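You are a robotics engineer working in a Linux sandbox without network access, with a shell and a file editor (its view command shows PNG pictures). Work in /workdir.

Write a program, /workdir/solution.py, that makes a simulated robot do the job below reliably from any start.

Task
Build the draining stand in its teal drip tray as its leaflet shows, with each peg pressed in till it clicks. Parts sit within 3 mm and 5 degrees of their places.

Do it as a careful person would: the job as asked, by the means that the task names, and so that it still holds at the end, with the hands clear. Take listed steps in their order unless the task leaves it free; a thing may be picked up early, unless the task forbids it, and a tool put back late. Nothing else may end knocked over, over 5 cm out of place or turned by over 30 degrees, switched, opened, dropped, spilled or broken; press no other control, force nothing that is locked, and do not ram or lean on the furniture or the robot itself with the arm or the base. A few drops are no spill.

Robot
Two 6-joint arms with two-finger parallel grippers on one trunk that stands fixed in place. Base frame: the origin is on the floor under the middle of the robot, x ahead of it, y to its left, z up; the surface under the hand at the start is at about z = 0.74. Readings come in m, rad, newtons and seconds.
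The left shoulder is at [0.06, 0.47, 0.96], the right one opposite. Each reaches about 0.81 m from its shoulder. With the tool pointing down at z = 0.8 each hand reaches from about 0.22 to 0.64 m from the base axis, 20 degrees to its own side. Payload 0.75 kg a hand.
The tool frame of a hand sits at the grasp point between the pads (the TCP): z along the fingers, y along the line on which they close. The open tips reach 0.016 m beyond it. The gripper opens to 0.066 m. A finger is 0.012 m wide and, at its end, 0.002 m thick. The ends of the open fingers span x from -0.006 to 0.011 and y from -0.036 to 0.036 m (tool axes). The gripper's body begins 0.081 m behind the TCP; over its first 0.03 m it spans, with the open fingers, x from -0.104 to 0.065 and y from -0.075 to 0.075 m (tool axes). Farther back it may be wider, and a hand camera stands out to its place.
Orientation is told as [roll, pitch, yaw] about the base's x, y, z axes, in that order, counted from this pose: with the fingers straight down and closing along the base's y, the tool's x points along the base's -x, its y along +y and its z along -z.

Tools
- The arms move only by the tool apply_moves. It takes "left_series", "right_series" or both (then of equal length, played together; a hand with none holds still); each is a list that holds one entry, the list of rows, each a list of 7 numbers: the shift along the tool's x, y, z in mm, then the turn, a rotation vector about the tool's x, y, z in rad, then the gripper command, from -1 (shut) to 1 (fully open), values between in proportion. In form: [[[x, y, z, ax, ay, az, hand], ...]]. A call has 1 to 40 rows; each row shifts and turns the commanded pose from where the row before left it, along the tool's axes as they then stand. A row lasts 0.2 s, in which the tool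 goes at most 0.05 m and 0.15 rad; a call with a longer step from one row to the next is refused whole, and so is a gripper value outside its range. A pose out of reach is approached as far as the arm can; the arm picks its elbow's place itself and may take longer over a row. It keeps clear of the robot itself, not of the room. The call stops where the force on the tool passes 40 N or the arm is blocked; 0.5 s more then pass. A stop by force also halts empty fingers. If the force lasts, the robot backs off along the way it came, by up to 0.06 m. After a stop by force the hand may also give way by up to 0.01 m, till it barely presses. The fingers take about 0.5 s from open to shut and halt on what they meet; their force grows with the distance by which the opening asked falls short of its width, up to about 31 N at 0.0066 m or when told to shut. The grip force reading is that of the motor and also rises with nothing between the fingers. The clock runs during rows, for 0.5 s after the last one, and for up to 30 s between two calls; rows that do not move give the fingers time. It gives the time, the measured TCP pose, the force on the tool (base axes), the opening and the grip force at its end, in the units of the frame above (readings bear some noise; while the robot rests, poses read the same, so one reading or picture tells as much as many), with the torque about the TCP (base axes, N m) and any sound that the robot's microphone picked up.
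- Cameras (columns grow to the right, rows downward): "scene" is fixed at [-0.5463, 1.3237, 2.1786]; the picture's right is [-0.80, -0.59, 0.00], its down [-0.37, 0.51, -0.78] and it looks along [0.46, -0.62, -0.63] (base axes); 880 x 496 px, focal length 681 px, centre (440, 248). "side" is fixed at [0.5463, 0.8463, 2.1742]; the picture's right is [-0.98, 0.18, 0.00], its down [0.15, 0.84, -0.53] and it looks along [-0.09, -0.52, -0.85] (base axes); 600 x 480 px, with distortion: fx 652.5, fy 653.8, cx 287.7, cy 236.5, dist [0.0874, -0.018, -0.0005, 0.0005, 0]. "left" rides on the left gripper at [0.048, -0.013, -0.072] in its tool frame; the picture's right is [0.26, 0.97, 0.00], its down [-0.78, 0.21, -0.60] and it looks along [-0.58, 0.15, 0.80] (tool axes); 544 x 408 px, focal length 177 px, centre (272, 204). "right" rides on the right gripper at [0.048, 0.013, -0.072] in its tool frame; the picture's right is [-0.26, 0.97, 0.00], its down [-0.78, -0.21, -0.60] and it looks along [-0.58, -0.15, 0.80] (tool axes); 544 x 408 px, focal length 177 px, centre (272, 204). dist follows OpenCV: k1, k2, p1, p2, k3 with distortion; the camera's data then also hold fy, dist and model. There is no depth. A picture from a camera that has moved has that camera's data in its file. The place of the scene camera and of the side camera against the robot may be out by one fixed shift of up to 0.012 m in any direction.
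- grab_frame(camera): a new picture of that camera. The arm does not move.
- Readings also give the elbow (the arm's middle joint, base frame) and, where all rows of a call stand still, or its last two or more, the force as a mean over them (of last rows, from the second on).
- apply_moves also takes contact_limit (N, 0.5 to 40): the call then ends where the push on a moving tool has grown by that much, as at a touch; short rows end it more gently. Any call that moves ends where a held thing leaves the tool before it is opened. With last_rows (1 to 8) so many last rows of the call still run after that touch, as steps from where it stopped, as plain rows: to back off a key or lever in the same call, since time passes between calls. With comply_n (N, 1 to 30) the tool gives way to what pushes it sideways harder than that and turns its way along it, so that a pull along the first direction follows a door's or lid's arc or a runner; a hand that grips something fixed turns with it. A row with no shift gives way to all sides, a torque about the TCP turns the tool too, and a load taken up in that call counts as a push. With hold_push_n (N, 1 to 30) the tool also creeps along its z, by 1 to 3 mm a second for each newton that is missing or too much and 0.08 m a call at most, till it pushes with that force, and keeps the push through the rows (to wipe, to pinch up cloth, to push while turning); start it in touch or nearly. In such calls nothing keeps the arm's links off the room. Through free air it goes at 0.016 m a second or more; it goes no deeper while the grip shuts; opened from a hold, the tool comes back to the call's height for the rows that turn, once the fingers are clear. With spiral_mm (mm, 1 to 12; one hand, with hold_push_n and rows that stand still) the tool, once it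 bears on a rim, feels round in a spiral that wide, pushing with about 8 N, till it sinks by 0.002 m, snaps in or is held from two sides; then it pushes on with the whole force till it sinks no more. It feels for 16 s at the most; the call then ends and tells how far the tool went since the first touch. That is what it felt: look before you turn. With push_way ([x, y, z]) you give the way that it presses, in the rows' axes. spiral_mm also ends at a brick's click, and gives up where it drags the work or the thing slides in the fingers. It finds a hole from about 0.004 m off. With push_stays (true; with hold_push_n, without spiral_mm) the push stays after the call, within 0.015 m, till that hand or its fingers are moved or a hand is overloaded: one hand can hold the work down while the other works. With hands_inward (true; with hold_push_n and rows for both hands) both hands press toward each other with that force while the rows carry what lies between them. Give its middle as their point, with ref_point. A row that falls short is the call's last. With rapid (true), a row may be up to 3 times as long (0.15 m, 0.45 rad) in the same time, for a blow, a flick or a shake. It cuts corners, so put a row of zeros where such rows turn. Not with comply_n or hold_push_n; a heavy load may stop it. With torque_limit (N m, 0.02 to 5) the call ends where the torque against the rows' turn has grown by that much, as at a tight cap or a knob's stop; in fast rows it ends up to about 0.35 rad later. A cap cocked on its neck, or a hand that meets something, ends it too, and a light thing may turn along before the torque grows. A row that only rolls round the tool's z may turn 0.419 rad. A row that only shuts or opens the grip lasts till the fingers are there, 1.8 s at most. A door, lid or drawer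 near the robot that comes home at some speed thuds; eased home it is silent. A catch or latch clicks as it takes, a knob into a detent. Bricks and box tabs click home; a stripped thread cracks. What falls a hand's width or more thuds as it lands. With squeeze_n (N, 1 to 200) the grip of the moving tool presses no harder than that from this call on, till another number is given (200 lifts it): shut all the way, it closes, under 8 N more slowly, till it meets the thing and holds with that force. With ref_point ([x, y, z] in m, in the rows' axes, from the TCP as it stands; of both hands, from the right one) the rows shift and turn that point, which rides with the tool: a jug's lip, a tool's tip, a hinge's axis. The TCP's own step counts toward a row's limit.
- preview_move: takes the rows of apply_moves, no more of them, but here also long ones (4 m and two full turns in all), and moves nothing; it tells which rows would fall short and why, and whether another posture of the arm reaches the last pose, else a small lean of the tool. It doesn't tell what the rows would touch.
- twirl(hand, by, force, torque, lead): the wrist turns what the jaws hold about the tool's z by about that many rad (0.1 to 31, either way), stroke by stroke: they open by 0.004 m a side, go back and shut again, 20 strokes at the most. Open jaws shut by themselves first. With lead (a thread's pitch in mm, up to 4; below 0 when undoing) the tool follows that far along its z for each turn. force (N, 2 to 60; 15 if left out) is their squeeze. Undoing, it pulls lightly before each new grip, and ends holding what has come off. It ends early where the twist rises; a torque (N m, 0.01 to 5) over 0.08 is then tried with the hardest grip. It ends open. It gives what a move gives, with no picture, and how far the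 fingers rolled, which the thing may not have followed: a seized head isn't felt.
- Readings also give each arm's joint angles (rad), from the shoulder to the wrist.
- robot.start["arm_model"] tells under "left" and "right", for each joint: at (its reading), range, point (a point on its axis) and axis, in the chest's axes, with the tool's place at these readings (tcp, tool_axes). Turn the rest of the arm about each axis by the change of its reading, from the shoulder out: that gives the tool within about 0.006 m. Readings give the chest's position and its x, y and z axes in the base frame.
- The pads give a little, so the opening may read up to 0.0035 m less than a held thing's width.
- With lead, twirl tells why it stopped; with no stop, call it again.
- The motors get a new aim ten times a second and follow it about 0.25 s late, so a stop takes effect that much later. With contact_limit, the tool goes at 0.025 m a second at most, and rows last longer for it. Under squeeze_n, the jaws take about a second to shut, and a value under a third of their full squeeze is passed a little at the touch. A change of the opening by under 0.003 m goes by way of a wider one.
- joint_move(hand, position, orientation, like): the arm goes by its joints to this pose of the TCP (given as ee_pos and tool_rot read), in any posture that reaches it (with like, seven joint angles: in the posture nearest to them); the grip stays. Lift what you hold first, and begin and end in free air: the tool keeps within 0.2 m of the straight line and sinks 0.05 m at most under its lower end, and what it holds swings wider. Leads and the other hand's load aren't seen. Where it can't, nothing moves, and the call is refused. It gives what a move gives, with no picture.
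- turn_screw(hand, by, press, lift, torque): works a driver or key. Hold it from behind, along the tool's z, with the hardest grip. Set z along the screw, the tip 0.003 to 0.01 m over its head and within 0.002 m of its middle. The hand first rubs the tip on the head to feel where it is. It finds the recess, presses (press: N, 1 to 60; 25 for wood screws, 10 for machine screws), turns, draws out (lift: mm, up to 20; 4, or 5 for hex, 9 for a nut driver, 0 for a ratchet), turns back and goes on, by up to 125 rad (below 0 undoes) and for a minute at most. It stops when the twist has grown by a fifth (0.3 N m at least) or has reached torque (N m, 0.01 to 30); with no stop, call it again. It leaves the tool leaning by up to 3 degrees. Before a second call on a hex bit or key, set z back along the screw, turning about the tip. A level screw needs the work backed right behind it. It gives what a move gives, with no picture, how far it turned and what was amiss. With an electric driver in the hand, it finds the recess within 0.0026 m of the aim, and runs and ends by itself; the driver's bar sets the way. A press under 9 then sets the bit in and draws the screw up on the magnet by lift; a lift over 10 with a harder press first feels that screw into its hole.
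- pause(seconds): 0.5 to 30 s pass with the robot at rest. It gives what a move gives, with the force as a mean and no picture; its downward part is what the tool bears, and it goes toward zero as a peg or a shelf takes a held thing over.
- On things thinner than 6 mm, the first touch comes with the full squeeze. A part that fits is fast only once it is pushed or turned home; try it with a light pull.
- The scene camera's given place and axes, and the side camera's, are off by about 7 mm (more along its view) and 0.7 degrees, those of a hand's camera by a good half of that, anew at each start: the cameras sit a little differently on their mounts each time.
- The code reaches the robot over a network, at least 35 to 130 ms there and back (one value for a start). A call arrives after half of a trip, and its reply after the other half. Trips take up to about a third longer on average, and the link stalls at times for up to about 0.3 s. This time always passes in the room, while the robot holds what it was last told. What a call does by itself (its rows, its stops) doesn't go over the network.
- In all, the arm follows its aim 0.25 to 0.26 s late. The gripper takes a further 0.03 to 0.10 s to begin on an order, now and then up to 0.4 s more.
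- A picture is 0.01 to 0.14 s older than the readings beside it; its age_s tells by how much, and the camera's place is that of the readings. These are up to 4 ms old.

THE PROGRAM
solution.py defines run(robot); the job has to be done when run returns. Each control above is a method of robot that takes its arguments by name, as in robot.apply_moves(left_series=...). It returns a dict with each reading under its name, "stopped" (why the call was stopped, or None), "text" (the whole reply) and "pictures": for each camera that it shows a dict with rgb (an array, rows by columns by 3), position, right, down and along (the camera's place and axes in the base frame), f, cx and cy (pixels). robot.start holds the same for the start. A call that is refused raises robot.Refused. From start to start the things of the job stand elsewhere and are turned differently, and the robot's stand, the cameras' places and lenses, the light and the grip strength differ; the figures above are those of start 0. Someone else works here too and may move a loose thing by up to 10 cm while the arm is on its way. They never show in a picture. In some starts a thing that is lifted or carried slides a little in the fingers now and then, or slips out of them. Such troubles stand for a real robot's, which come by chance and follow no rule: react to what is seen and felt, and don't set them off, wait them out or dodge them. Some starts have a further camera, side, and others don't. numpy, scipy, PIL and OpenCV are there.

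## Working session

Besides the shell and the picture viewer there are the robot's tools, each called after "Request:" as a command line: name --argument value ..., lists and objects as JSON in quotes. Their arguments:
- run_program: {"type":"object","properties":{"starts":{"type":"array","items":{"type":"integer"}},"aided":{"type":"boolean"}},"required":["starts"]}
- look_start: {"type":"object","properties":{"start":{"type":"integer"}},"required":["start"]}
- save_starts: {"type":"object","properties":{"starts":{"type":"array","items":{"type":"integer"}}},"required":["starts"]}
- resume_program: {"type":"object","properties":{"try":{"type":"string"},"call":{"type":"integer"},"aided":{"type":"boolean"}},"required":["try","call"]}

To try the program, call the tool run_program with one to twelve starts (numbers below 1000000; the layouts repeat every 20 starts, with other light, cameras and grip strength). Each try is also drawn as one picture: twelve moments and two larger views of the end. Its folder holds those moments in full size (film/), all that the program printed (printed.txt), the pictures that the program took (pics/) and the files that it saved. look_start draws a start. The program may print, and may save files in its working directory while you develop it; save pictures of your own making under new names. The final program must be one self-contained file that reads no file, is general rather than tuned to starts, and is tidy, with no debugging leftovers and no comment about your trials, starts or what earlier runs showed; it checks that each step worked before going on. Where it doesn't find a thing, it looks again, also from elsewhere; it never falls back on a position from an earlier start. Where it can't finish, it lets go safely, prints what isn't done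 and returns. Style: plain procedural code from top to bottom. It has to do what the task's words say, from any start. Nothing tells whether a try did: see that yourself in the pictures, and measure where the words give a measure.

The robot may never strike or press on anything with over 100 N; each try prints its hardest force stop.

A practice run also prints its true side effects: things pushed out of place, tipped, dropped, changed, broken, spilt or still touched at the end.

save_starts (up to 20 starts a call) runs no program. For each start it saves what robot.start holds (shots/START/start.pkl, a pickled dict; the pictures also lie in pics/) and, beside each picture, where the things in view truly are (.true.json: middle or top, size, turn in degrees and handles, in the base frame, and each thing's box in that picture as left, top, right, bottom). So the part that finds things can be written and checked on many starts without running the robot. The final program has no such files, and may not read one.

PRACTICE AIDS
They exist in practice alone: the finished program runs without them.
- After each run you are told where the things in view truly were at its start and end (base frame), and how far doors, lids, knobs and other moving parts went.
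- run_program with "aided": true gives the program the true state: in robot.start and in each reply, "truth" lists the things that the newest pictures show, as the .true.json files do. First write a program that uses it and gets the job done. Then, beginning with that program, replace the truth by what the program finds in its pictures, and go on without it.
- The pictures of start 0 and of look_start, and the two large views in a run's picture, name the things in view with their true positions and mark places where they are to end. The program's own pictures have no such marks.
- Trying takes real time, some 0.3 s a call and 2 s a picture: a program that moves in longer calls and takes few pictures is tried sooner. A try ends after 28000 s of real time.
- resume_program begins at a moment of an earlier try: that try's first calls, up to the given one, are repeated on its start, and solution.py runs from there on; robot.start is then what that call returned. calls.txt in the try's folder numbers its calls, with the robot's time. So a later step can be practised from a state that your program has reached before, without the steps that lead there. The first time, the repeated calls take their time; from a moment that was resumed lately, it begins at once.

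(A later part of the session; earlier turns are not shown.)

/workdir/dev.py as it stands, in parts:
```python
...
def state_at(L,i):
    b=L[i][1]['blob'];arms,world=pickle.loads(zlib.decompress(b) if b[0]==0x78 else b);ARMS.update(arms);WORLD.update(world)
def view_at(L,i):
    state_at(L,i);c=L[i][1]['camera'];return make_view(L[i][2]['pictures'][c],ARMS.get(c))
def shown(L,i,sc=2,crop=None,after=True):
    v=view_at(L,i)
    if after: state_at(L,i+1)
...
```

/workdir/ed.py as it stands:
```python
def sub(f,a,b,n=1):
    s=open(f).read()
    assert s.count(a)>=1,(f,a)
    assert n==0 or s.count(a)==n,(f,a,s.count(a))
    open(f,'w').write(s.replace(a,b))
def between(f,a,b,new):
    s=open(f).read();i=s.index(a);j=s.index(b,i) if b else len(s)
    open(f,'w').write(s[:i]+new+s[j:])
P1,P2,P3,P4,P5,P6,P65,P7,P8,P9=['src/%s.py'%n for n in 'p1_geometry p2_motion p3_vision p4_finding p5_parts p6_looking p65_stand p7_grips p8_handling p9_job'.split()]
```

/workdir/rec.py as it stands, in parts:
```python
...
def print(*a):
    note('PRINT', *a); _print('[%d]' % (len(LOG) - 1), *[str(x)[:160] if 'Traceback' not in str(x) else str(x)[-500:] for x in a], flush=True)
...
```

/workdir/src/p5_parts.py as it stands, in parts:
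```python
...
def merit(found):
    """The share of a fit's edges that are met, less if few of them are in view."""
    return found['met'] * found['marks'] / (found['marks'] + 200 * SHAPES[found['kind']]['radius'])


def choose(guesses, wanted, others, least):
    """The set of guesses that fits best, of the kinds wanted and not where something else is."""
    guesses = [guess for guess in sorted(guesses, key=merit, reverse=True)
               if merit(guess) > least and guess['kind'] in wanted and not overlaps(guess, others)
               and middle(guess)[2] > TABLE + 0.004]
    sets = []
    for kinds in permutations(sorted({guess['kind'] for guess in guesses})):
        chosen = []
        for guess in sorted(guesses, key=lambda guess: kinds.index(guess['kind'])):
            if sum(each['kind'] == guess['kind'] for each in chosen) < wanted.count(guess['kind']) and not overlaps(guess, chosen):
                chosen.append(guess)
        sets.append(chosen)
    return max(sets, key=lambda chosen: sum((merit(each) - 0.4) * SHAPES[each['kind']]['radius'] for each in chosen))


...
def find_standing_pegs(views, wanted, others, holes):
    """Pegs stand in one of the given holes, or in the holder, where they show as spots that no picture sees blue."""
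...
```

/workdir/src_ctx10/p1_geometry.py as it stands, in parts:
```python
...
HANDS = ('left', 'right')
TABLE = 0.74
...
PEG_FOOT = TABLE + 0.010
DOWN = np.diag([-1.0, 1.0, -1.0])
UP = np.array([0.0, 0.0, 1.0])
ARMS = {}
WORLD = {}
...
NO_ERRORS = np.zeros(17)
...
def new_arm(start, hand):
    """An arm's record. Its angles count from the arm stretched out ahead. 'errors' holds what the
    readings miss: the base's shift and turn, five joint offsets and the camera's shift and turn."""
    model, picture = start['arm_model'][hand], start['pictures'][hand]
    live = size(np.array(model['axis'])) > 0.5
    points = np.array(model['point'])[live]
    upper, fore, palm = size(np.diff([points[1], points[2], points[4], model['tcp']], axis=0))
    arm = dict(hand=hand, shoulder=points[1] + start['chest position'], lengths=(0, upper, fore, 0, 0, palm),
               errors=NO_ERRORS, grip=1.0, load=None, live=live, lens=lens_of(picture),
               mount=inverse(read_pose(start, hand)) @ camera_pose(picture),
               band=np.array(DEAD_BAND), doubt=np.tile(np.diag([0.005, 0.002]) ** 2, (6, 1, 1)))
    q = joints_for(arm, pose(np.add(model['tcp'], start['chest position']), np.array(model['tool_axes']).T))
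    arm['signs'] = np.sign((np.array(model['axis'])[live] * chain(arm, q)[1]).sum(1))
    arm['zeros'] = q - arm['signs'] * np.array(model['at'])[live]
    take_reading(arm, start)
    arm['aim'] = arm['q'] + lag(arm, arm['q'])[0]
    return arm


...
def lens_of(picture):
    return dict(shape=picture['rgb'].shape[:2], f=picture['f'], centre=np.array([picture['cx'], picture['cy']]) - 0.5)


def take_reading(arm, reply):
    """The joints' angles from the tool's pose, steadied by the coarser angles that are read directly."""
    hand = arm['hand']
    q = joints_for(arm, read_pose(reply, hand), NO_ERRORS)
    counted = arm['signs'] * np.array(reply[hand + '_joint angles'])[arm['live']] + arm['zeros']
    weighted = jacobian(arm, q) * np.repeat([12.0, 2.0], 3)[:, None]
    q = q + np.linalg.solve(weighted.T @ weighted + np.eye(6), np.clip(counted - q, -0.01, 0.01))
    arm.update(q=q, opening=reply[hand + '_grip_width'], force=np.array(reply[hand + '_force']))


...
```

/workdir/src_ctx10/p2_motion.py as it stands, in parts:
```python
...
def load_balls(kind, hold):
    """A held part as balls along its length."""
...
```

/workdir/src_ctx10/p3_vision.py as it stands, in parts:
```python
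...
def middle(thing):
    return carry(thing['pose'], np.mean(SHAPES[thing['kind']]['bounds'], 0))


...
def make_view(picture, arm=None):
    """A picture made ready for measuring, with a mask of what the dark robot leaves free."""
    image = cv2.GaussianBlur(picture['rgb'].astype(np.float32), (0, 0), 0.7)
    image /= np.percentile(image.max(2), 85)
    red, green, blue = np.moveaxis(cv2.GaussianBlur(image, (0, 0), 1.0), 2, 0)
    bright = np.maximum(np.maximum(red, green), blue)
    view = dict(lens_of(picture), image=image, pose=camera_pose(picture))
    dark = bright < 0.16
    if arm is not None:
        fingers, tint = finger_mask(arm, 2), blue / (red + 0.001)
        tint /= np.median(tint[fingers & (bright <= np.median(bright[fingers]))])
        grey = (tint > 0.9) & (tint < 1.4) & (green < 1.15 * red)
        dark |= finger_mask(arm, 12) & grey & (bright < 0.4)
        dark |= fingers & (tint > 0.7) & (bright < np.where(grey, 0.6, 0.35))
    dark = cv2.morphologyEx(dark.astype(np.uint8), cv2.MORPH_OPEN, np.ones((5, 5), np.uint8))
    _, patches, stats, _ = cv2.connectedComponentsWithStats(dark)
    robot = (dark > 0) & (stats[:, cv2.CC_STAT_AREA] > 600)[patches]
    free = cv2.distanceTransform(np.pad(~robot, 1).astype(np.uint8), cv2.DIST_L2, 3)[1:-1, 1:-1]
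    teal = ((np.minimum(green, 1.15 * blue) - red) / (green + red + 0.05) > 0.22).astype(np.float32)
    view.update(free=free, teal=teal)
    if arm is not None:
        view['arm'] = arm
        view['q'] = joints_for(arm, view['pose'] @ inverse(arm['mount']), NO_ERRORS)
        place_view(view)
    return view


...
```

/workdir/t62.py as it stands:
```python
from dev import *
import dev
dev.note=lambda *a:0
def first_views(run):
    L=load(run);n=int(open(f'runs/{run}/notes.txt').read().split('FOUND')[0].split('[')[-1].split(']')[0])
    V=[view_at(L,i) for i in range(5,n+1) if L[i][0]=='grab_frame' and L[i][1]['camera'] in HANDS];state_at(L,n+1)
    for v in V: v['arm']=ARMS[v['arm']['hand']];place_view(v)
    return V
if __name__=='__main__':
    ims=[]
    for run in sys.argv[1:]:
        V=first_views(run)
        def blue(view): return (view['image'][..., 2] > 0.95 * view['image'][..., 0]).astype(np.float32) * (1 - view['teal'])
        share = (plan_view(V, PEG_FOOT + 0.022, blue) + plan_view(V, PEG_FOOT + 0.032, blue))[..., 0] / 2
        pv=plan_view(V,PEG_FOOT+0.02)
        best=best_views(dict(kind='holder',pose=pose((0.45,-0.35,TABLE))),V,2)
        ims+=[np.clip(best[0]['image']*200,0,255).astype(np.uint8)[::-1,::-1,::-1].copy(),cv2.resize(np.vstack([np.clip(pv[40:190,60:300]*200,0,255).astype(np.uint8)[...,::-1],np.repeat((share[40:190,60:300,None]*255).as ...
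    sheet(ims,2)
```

View /workdir/v/a.png

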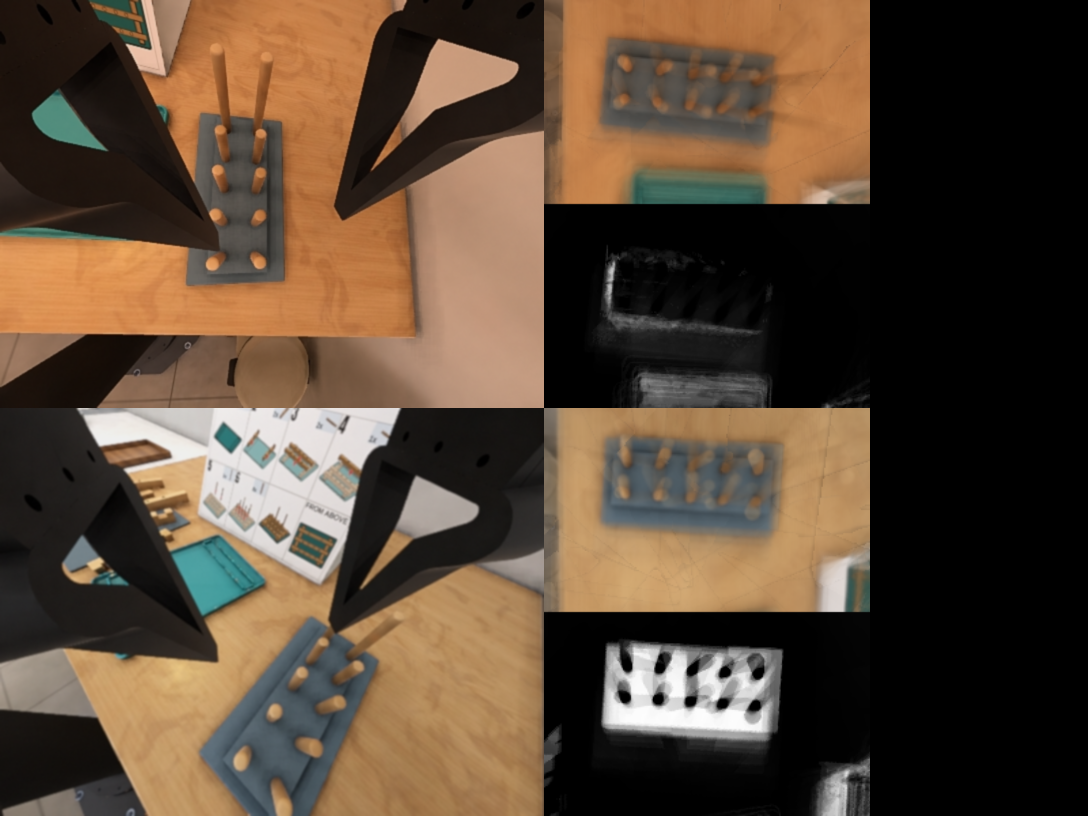

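```bash
cd /workdir && cat > t63.py <<'E'
from dev import *
import os,json
seen={};rows=[]
for d in sorted(glob.glob('runs/*_start*'))+sorted(glob.glob('shots/*')):
    s=int(d.split('start')[-1].split('/')[-1])
    if s in seen: continue
    fs=[glob.glob(f'{d}/pics/*0_{h}.png') for h in HANDS]
    fs=[sorted(f)[0] for f in fs if f]
    if len(fs)<2 or not all(os.path.basename(f).startswith('000') for f in fs): continue
    seen[s]=1
    for f in fs:
        im=cv2.blur(cv2.imread(f)[...,::-1].astype(np.float32),(5,5)).reshape(-1,3)
        top=np.percentile(im.max(1),85)
        im=im[im.max(1)>0.5*top];r=im[:,2]/im[:,0]
        wood=im[r<np.percentile(r,40)];w=np.median(wood,0)
        t=im[(im[:,1]>1.3*im[:,0])];t=np.median(t,0) if len(t)>300 else np.full(3,np.nan)
        rows.append((s,'lr'.index(os.path.basename(f)[4]),w[0],w[1]/w[0],w[2]/w[0],*(t/w),np.percentile(r,10),np.percentile(r,20),np.percentile(r,30),np.percentile(r,40),np.percentile(r,50)))
R=np.array(rows);print(len(R));o=np.argsort(R[:,4])
print(R[o[:8]]);print(R[o[len(o)//2]]);print(R[o[-8:]]);print(np.nanpercentile(R[:,2:],(0,5,50,95,100),axis=0))
E
python3 t63.py
```

```text
158
[[150.     1.   218.08   0.65   0.38   0.36   1.     1.54   0.36   0.38   0.39   0.53   0.65]
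 [ 24.     0.   193.04   0.7    0.4    0.3    0.96   1.48   0.39   0.4    0.42   0.43   0.62]
 [  6.     1.   235.04   0.68   0.41   0.43   0.98   1.46   0.4    0.41   0.46   0.69   0.71]
 [123.     0.   151.6    0.73   0.42   0.3    0.95   1.55   0.41   0.42   0.44   0.46   0.73]
 [ 52.     0.   196.4    0.72   0.43   0.33   0.94   1.33   0.41   0.43   0.45   0.51   0.66]
 [ 31.     0.   161.24   0.73   0.43   0.4    1.08   1.71   0.42   0.43   0.45   0.49   0.74]
 [152.     1.   156.72   0.74   0.43   0.37   1.06   1.69   0.42   0.43   0.45   0.56   0.79]
 [ 58.     1.   197.32   0.74   0.44   0.41   1.12   1.76   0.42   0.44   0.45   0.75   0.79]]
[ 67.     1.   135.6    0.76   0.48   0.4    1.07   1.65   0.46   0.48   0.5    0.84   0.88]
[[133.     0.   203.08   0.79   0.53   0.35   0.97   1.35   0.51   0.53   0.59   0.78   0.82]
 [  1.     1.   155.16   0.8    0.53   0.49   1.19   1.8    0.51   0.53   0.55   0.92   0.94]
 [ 41.     0.   217.68   0.81   0.53   0.31   0.89   1.33   0.52   0.54   0.55   0.59   0.84]
 [132.     1.   193.92   0.8    0.54   0.36   0.95   1.45   0.53   0.55   0.56   0.79   0.94]
 [ 77.     0.   181.64   0.82   0.55   0.3    0.9    1.36   0.53   0.55   0.57   0.61   0.88]
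 [151.     0.   172.8    0.82   0.55   0.31   0.92   1.43   0.51   0.53   0.56   0.88   1.01]
 [ 32.     0.   191.44   0.82   0.56   0.34   0.97   1.31   0.54   0.56   0.62   0.87   0.91]
 [ 46.     1.   148.36   0.88   0.61   0.44   1.07   1.61   0.59   0.61   0.63   1.03   1.09]]
[[127.24   0.65   0.38   0.26   0.81   1.23   0.36   0.38   0.39   0.43   0.52]
 [146.4    0.73   0.44   0.28   0.87   1.3    0.42   0.44   0.46   0.49   0.65]
 [178.34   0.77   0.48   0.34   0.98   1.49   0.46   0.48   0.5    0.63   0.82]
 [209.87   0.8    0.53   0.45   1.13   1.72   0.51   0.53   0.56   0.87   0.91]
 [235.04   0.88   0.61   0.52   1.21   1.84   0.59   0.61   0.67   1.03   1.09]]
```

```bash
cd /workdir && grep -n "red\|\['image'\]\|teal\|beyond\[" src/p[3-9]*.py | cut -c1-190
```

```text
src/p3_vision.py:184:    red, green, blue = np.moveaxis(cv2.GaussianBlur(image, (0, 0), 1.0), 2, 0)
src/p3_vision.py:185:    bright = np.maximum(np.maximum(red, green), blue)
src/p3_vision.py:189:        fingers, tint = finger_mask(arm, 2), blue / (red + 0.001)
src/p3_vision.py:191:        grey = (tint > 0.9) & (tint < 1.4) & (green < 1.15 * red)
src/p3_vision.py:198:    teal = ((np.minimum(green, 1.15 * blue) - red) / (green + red + 0.05) > 0.22).astype(np.float32)
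src/p3_vision.py:199:    view.update(free=free, teal=teal)
src/p3_vision.py:259:    colours = sum(sample(view['image'], line + k * aside) for k in (-1, 0, 1)) / 3
src/p3_vision.py:269:        inside = sample(view['teal'], line[rim, 2:-2] - 2.5 * normals[rim, None])
src/p3_vision.py:270:        beyond = sample(view['image'], line[rim, 2:-2] + 2.5 * normals[rim, None])
src/p3_vision.py:271:        peaks[rim] &= (inside > 0.5) & (beyond[..., 0] > 0.35) & (beyond[..., 0] > 1.1 * beyond[..., 1])
src/p3_vision.py:274:        peaks[end] &= sample(view['image'], line[end, 2:-2] - 1.5 * normals[end, None])[..., 0] > 0.25
src/p4_finding.py:11:    """The tray, roughly, as the rectangle that best covers what is teal on the table; or None."""
src/p4_finding.py:16:        red, green, _ = np.moveaxis(sample(view['image'], pixels), 2, 0)
src/p4_finding.py:17:        bare = (red > 0.3) & (red > 0.75 * green)
src/p4_finding.py:18:        votes += (sample(view['teal'], pixels) - 0.7 * bare) * (sample(view['free'], pixels) > 2)
src/p5_parts.py:16:def plan_view(views, height, layer=lambda view: view['image']):
src/p5_parts.py:118:        return (view['image'][..., 2] > 0.95 * view['image'][..., 0]).astype(np.float32) * (1 - view['teal'])
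src/p5_parts.py:180:    direction, blurred so that a rod's two flanks add up."""
src/p5_parts.py:186:    red, blue = view['image'][..., 0], view['image'][..., 2]
src/p5_parts.py:187:    down, right = np.gradient(np.log(red + 0.05))
src/p5_parts.py:189:    return (cv2.GaussianBlur(doubled, (0, 0), 4) * (red > 1.25 * blue)[..., None]).astype(np.float32)
src/p8_handling.py:92:def squared(part, hold):
src/p8_handling.py:108:    arm.update(load=part, hold=squared(part, inverse(tool_pose(arm)) @ part['pose']), width=width)
src/p9_job.py:87:    arm['hold'] = squared(arm['load'], arm['hold'])
```

```bash
cd /workdir && python3 - <<'E'
from ed import *
sub(P1,"""errors=NO_ERRORS, grip=1.0, load=None, live=live, lens=lens_of(picture),
""","""errors=NO_ERRORS, grip=1.0, load=None, live=live, lens=lens_of(picture), gains=colour_gains(picture),
""")
sub(P1,"""def take_reading(arm, reply):""",'''def colour_gains(picture):
    """The gains that take a camera's colour cast off, going by the table's wood, the reddest thing in view."""
    colours = cv2.blur(picture['rgb'].astype(np.float32), (5, 5)).reshape(-1, 3) + 1
    colours = colours[colours.max(1) >= 0.5 * np.percentile(colours.max(1), 85)]
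    shares = colours / colours[:, :1]
    wood = np.median(shares[shares[:, 2] <= np.percentile(shares[:, 2], 15)], axis=0)
    return np.clip(WOOD / wood, 0.7, 1.4).astype(np.float32)


def take_reading(arm, reply):''')
sub(P1,"DOWN = np.diag(","WOOD = np.array([1, 0.755, 0.46])\nDOWN = np.diag(")
sub(P3,"""    image = cv2.GaussianBlur(picture['rgb'].astype(np.float32), (0, 0), 0.7)
""","""    image = cv2.GaussianBlur(picture['rgb'].astype(np.float32), (0, 0), 0.7) * (arm['gains'] if arm else 1)
""")
sub(P5,"> 0.95 * view['image'][..., 0])","> 0.85 * view['image'][..., 0])")
sub(P5,"""               and middle(guess)[2] > TABLE + 0.004]""","""               and load_balls(guess['kind'], guess['pose'])[:, 2].min() > TABLE + 0.004]""")
sub('dev.py',"ARMS.update(arms);WORLD.update(world)","ARMS.update(arms);WORLD.update(world)\n    for h in HANDS:\n        if 'gains' not in ARMS[h]:\n            if h not in L[0][1]: L[0][1][h]=colour_gains(L[0][2]['pictures'][h])\n            ARMS[h]['gains']=L[0][1][h]")
E
cat > t61.py <<'E'
# merits of standing pegs in the first survey
from t62 import *
for run in sys.argv[1:]:
    V=first_views(run)
    f=find_standing_pegs(V,['long peg']*2+['short peg']*8,[WORLD['tray']],[])
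    print(run,ARMS['left']['gains'],ARMS['right']['gains'],np.sort([merit(x) for x in f]),min(x['marks'] for x in f),flush=True)
E
export OMP_NUM_THREADS=1; python3 t61.py 045_start150 045_start152 042_start46 042_start58  > o1.txt & python3 t61.py 044_start132 045_start151 043_start69 044_start123; wait; cat o1.txt
awk -F'[][]' '$2>=85 && $2<=330' runs/045_start154/notes.txt | grep -v "rod\|press \|supports\|\] stand\|stops so far: 1, the hardest at 47 N'\]$" | cut -c1-250
```

```text
044_start132 [1.   1.   0.97] [1.   0.95 0.87] [0.88 0.89 0.9  0.92 0.92 0.92 0.93 0.94 0.94 0.95] 323
045_start151 [1.   0.96 0.91] [1.   1.01 1.01] [0.79 0.84 0.84 0.84 0.85 0.88 0.9  0.9  0.92 0.94] 291
043_start69 [1.   1.   0.99] [1.   1.02 1.04] [0.79 0.8  0.82 0.83 0.83 0.84 0.85 0.86 0.9  0.9 ] 245
044_start123 [1.   1.05 1.13] [1.   1.01 1.03] [0.77 0.79 0.84 0.85 0.86 0.86 0.88 0.88 0.9  0.92] 266
045_start150 [1. 1. 1.] [1.   1.18 1.27] [0.85 0.89 0.89 0.9  0.91 0.91 0.91 0.94 0.96 0.97] 287
045_start152 [1.   1.03 1.09] [1.   1.04 1.09] [0.86 0.89 0.9  0.91 0.91 0.91 0.91 0.92 0.92 0.93] 290
042_start46 [1.   1.02 1.  ] [1.   0.86 0.78] [0.8  0.81 0.84 0.85 0.87 0.88 0.89 0.89 0.91 0.92] 296
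042_start58 [1.   1.01 1.04] [1.   1.04 1.1 ] [0.75 0.81 0.82 0.86 0.86 0.87 0.88 0.88 0.91 0.93] 283
[88] FOUND long peg [ 558.6 -359.6  818.3] met 0.83 merit 0.81 up [-0.  0. 10.]
[88] FOUND long peg [ 559.1 -313.9  818. ] met 0.83 merit 0.81 up [ 0. -0. 10.]
[88] FOUND short peg [ 415.1 -358.8  792.2] met 0.95 merit 0.93 up [-0. -0. 10.]
[88] FOUND short peg [ 415.5 -312.6  792.2] met 0.95 merit 0.92 up [-0.  0. 10.]
[88] FOUND short peg [ 463.5 -313.4  792.2] met 0.94 merit 0.91 up [ 0. -0. 10.]
[88] FOUND short peg [ 367.5 -312.   792.7] met 0.94 merit 0.91 up [-0.  0. 10.]
[88] FOUND short peg [ 463.  -359.4  792.6] met 0.89 merit 0.86 up [-0. -0. 10.]
[88] FOUND short peg [ 511.3 -360.1  792.5] met 0.88 merit 0.86 up [ 0. -0. 10.]
[88] FOUND short peg [ 367.  -358.   792.5] met 0.86 merit 0.84 up [-0.  0. 10.]
[88] FOUND short peg [ 511.2 -313.5  792.9] met 0.82 merit 0.8 up [ 0. -0. 10.]
[88] FOUND bearer [468.5 202.9 762.8] met 0.92 merit 0.89 up [ 0.   0.1 10. ]
[88] FOUND bearer [390.3 103.  758.2] met 0.83 merit 0.81 up [0.4 1.3 9.9]
[88] FOUND cup rail [461.2 302.6 762.7] met 0.94 merit 0.92 up [ 0.   0.1 10. ]
[88] FOUND plate rail [464.9 252.8 762.3] met 0.91 merit 0.89 up [ 0.   0.1 10. ]
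[88] FOUND plate rail [467.6 429.4 759.5] met 0.88 merit 0.85 up [-0.4  0.2 10. ]
[88] PLAN bearer None left cost 1.46 handovers 0
[92] part 0.96 95 0.96 [ 0.5 -0.2 -1.  -0.6 -7.4  4.1]
[94] part 0.97 180 1.0 [ 0.2 -0.1 -0.  -0.6  3.1 -0.3]
[96] part 0.95 264 0.94 [ 0.  -0.  -0.  -3.4  0.7 -0.5]
[96] miss [ 0.  -0.6  0.1  8.8  0.8 -4.6]
[97] closed 19.2 of 20.0
[99] load 0 0.98 92 [-1.1 -0.6  0.1 -4.  -2.5 -5.8]
[99] BRING 0 left cost 0.87 direct
[100] PRINT DROP bearer left [427.4 106.2 882.2]
[102] PRINT Setback: the bearer has slipped out of the fingers
[122] FOUND bearer [444.5  39.3 770.1] met 0.9 merit 0.87 up [1.4 9.8 1.4]
[122] PLAN bearer None left cost 2.76 handovers 1
[126] part 0.97 73 0.97 [ 0.8  1.3  0.  -0.3 -7.3  1.2]
[128] part 0.84 146 0.89 [-0.  -0.3  0.5 -5.7  5.7  0.7]
[130] part 0.8 251 0.88 [ 0.2 -0.2  0.  -8.7 -2.5 -1.4]
[130] miss [-0.3 -0.5 -0.7 -5.1  1.4  3.9]
[131] closed 19.3 of 20.0
[133] load 1 0.73 131 [ 0.4  0.8  0.4  8.1 -0.5  8.6]
[133] BRING 0 left cost 1.0 direct
[134] PRINT DROP bearer left [ 354.  -111.2  871.5]
[136] PRINT Setback: the bearer has slipped out of the fingers
[156] FOUND bearer [ 357.5 -110.8  778.3] met 0.91 merit 0.88 up [1.4 0.8 9.9]
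[156] PLAN bearer None right cost 0.99 handovers 0
[159] part 0.94 92 0.94 [-0.2 -0.8 -2.2  2.9  8.5  2.8]
[161] part 0.9 187 0.91 [ 0.1  0.1  0.2  2.5  0.8 -0.5]
[163] part 0.9 290 0.91 [ 0.1  0.1  0.1  2.8  0.9 -0.5]
[163] miss [ 0.   1.  -1.7  2.  -2.9  4.4]
[164] closed 19.3 of 20.0
[166] load 0 0.9 107 [ 0.7 -0.7  0.1  1.4 -3.1 -1.8]
[166] BRING 0 right cost 0.87 direct
[168] load 0 0.88 105 [-0.  -0.1 -0.1  0.8  0.2 -0.6]
[170] load 1 0.89 99 [   0.4    0.1    3.7    2.4 -105.3    3.4]
[172] load 1 0.92 100 [  0.3  -0.1   3.    0.2 -97.5  -3.7]
[174] load 1 0.93 96 [   0.3   -0.1    3.5    0.8 -104.5   -0.3]
[179] load 1 0.9 97 [  0.3   0.1   2.1   0.5 -59.4   2. ]
[179] HEIGHT [  -0.6   -0.2   14.4    0.9 -158.     1.5] F 13.03
[182] load 1 0.71 88 [  0.4  -0.    3.2   1.4 -95.1  -1.7]
[184] load 1 0.8 69 [   0.5    0.1    3.6    1.6 -103.1    0.1]
[186] load 1 0.83 54 [  0.4   0.    3.1   0.6 -97.9   1.2]
[191] load 0 0.88 55 [ -0.   -0.1   2.1   1.4 -67.7   3. ]
[191] HEIGHT [  -1.     0.1   13.3    3.1 -148.9    5.2] F 12.07
[192] PRINT Setback: the way is beyond the right arm
[194] load 0 0.94 71 [ 0.  -0.9  0.1  2.8  1.3 -2.6]
[194] BRING 0 right cost 3.31 handover
[197] load 0 0.95 80 [ 0.1  0.   0.5  3.6 -5.8  3.2]
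[199] part 0.92 52 0.92 [   1.5    1.9    4.2   -1.2 -132.4   22.9]
[201] part 0.75 119 0.86 [ -0.8  -0.6  -4.5   6.7 138.4 -23.6]
[203] part 0.78 185 0.77 [-0.  -0.1 -0.1  6.  -3.6 -1.4]
[203] miss [-1.5  0.2 -0.4 -9.9 -8.7  2.5]
[204] closed 19.3 of 20.0
[209] load 0 0.9 63 [-0.8 -0.2 -0.1  9.  -0.3  1.5]
[209] BRING 0 left cost 0.8 direct
[211] load 0 0.99 70 [-0.1 -0.1 -0.2  4.8 -2.5  0.6]
[213] load 0 0.99 66 [ 0.   0.  -0.1  0.9  0.2  0.5]
[215] load 1 0.9 64 [-0.6 -0.6 -7.1 11.2 97.1 -8.6]
[217] load 0 0.96 74 [-0.3 -0.3 -1.5  7.2 23.6 -4.7]
[221] load 0 0.99 72 [-0.4  0.2 -6.   1.2 72.4  3.4]
[221] HEIGHT [10.5 -0.8 17.8 28.3 67.1  4.6] F 14.26
[224] load 0 0.96 73 [-0.3 -0.4 -2.3  4.1 33.1 -4.6]
[226] load 0 0.96 81 [-0.1 -0.2 -2.8 -2.8 33.5 -1.5]
[228] load 0 0.96 79 [-0.3 -0.2 -1.5  1.1 25.5 -3.2]
[232] load 0 0.9 81 [ 0.1  0.7 -4.5 -0.4 53.3  9.7]
[232] HEIGHT [ 5.3 -0.2 12.9 16.5 65.4 13.3] F 19.1
[235] load 0 0.96 85 [-0.5 -0.4 -2.3  2.8 40.3 -6. ]
[240] load 1 0.95 91 [ -0.8  -2.8  -5.4   0.7 101.  -33. ]
[240] HEIGHT [  1.9  -0.7   7.7   4.1 139.9 -29.2] F 20.55
[243] load 1 0.88 110 [ -0.2  -0.   -8.1 -12.7 110.4  -1.9]
[245] load 1 0.89 125 [ -0.2   1.1  -8.2  -3.2 117.   12.3]
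[247] load 1 0.93 129 [ -0.1  -1.5  -8.6  -3.  125.3 -17.7]
[251] load 0 0.91 125 [ -0.8   1.2   3.2   0.5 -11.4  12.9]
[251] HEIGHT [  6.6   3.7  17.2 -37.  103.3   7.8] F 23.22
[253] PRINT REPLY ['stops so far: 1, the hardest at 47 N', 'stopped in row 10 (left hand): the force on the tool passed its limit at 47 N (the readings are from after the stop); the commanded pose is now the measured one']
[253] PRINT Setback: the left arm was stopped: stopped in row 10 (left hand): the force on the tool passed its limit at 47 N (the readings are from after the stop); the commanded pose is now the measured one
[258] load 0 0.87 124 [  0.9  -2.3  -2.5  12.1  20.6 -21.1]
[258] BRING 0 left cost 1.91 handover
[261] load 0 0.93 128 [-0.7 -0.   0.2  6.7  6.5 -0.1]
[263] part 0.92 116 0.92 [-0.8  1.1  0.2 -0.   5.5  2.2]
[265] part 0.89 246 0.9 [-0.1  0.  -0.7  1.   2.4  0.9]
[267] part 0.88 363 0.9 [ 0.  -0.  -0.1  2.2 -3.7 -0.4]
[267] miss [ 0.8 -0.3  0.8 -1.8  1.4  1.7]
[268] closed 19.4 of 20.0
[272] load 0 0.89 93 [-0.4  0.6  0.3  1.3 -0.3  4.4]
[272] BRING 0 right cost 0.76 direct
[274] load 0 0.9 91 [-0.   0.2  0.  -3.1  1.1  0.7]
[276] load 1 0.66 106 [   0.6   -0.1   -3.    -0.8 -107.9   -5. ]
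[278] load 1 0.78 95 [   0.5    0.2   -3.2   -0.5 -131.    -1.7]
[280] load 1 0.73 96 [   0.4    0.    -3.8   -1.2 -131.1   -3. ]
[283] load 0 0.84 106 [  0.6   0.1  -0.4   2.  -22.6  -5.2]
[283] HEIGHT [   1.5   -1.1   14.7   -1.9 -151.1   -5.8] F 14.52
[286] load 1 0.8 68 [   0.9    0.    -3.7    4.6 -143.5   -2.4]
[286] PRINT Setback: the way is beyond the right arm
[291] load 1 0.68 79 [-0.2 -0.8  2.1 -4.  21.5  9.4]
[291] BRING 0 right cost 2.04 direct
[293] load 1 0.77 66 [-0.  -0.3  0.1 -1.7  1.   4.7]
[295] load 2 0.71 90 [ -0.7   1.8   2.6   4.  126.2 -15.2]
[297] load 1 0.73 98 [-0.1  0.2  2.1  0.7 69.9 -4.9]
[299] load 2 0.86 112 [  0.4  -0.1   3.3   1.  139.5  -1. ]
[303] load 0 0.87 93 [-0.1 -0.2  0.8 -1.8 17.3  6.1]
[303] HEIGHT [ -2.1   0.4  15.3   0.6 162.5   7.1] F 10.97
[306] load 1 0.91 113 [ -0.3  -0.    2.9   2.  101.8   0.8]
[308] load 1 0.91 93 [ -0.3  -0.2   3.5  -1.  122.8   5.5]
[310] load 2 0.91 104 [  0.2  -0.1   3.9   0.3 120.2   0.5]
[315] load 0 0.91 100 [ 0.1  0.2  1.  -0.6 35.8 -4.9]
[315] HEIGHT [ -0.1   1.5  14.6   1.2 158.6  -7.7] F 10.16
[318] load 1 0.9 114 [ 0.1 -0.1  2.9 -1.1 88.7  0.4]
[320] load 1 0.95 103 [ 0.   0.2  2.9 -2.  83.6 -6.2]
[322] load 1 0.91 103 [ 0.1 -0.   3.4 -2.  96.   1.2]
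[327] load 1 0.93 103 [ 0.  -0.4  2.5 -0.2 64.5 12.4]
[327] HEIGHT [  0.4  -0.   14.4   0.2 152.6   8.3] F 11.05
[330] load 1 0.91 99 [ 0.2  0.2  3.   0.7 92.2 -5.2]
```

```bash
cd /workdir && ls && wc -l src/*.py && cat build.sh
```

```text
an2.py
an3.py
an4.py
an5.py
an6.py
an7.py
ba.py
base.py
build.sh
cl.py
dev.py
e1.py
e10.py
e11.py
e12.py
e13.py
e14.py
e15.py
e2.py
e3.py
e4.py
e5.py
e6.py
e7.py
e8.py
e9.py
ed.py
exp1.py
exp2.py
exp3.py
exp4.py
exp5.py
exp6.py
exp_drop.py
fake.py
jm.py
jm2.py
jm3.py
kfit.py
lst.py
m1.txt
m2.txt
m_dbg.py
mock.py
mon.txt
mont.py
o1.txt
o2.txt
ortho.py
pics
plot.py
raw.py
rec.py
resume.py
runs
sfm.py
sh.py
shots
solution.py
solution_043.py
src
src_ctx10
src_ctx6
src_ctx7
src_ctx8
src_ctx9
src_old
start0
t1.py
t10.py
t11.py
t12.py
t13.py
t14.py
t15.py
t16.py
t17.py
t18.py
t19.py
t2.py
t20.py
t3.py
t30.py
t31.py
t32.py
t33.py
t34.py
t35.py
t36.py
t37.py
t38.py
t39.py
t4.py
t40.py
t41.py
t42.py
t43.py
t44.py
t45.py
t46.py
t47.py
t48.py
t49.py
t5.py
t50.py
t51.py
t52.py
t53.py
t54.py
t55.py
t56.py
t57.py
t58.py
t59.py
t6.py
t60.py
t61.py
t62.py
t63.py
t7.py
t8.py
t9.py
v
   222 src/p1_geometry.py
   328 src/p2_motion.py
   329 src/p3_vision.py
    91 src/p4_finding.py
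   230 src/p5_parts.py
    92 src/p65_stand.py
   110 src/p6_looking.py
   173 src/p7_grips.py
   343 src/p8_handling.py
   223 src/p9_job.py
  2141 total
#!/bin/bash
# build.sh [experiment file [run call]]: development build with recording; with run+call the state after that call is embedded
cd /workdir; cat src/p*.py $1 rec.py > solution.py
python3 - $2 $3 <<'PY'
import sys,pickle,base64
st=None
if len(sys.argv)>2:
    L=pickle.load(open(f'/workdir/runs/{sys.argv[1]}/log.pkl','rb'));st=base64.b64encode(L[int(sys.argv[2])+1][1]['blob']).decode()
open('/workdir/solution.py','a').write('STATE = %r\n'%st)
PY
python3 -c "import ast;ast.parse(open('solution.py').read())"; wc -l solution.py
```

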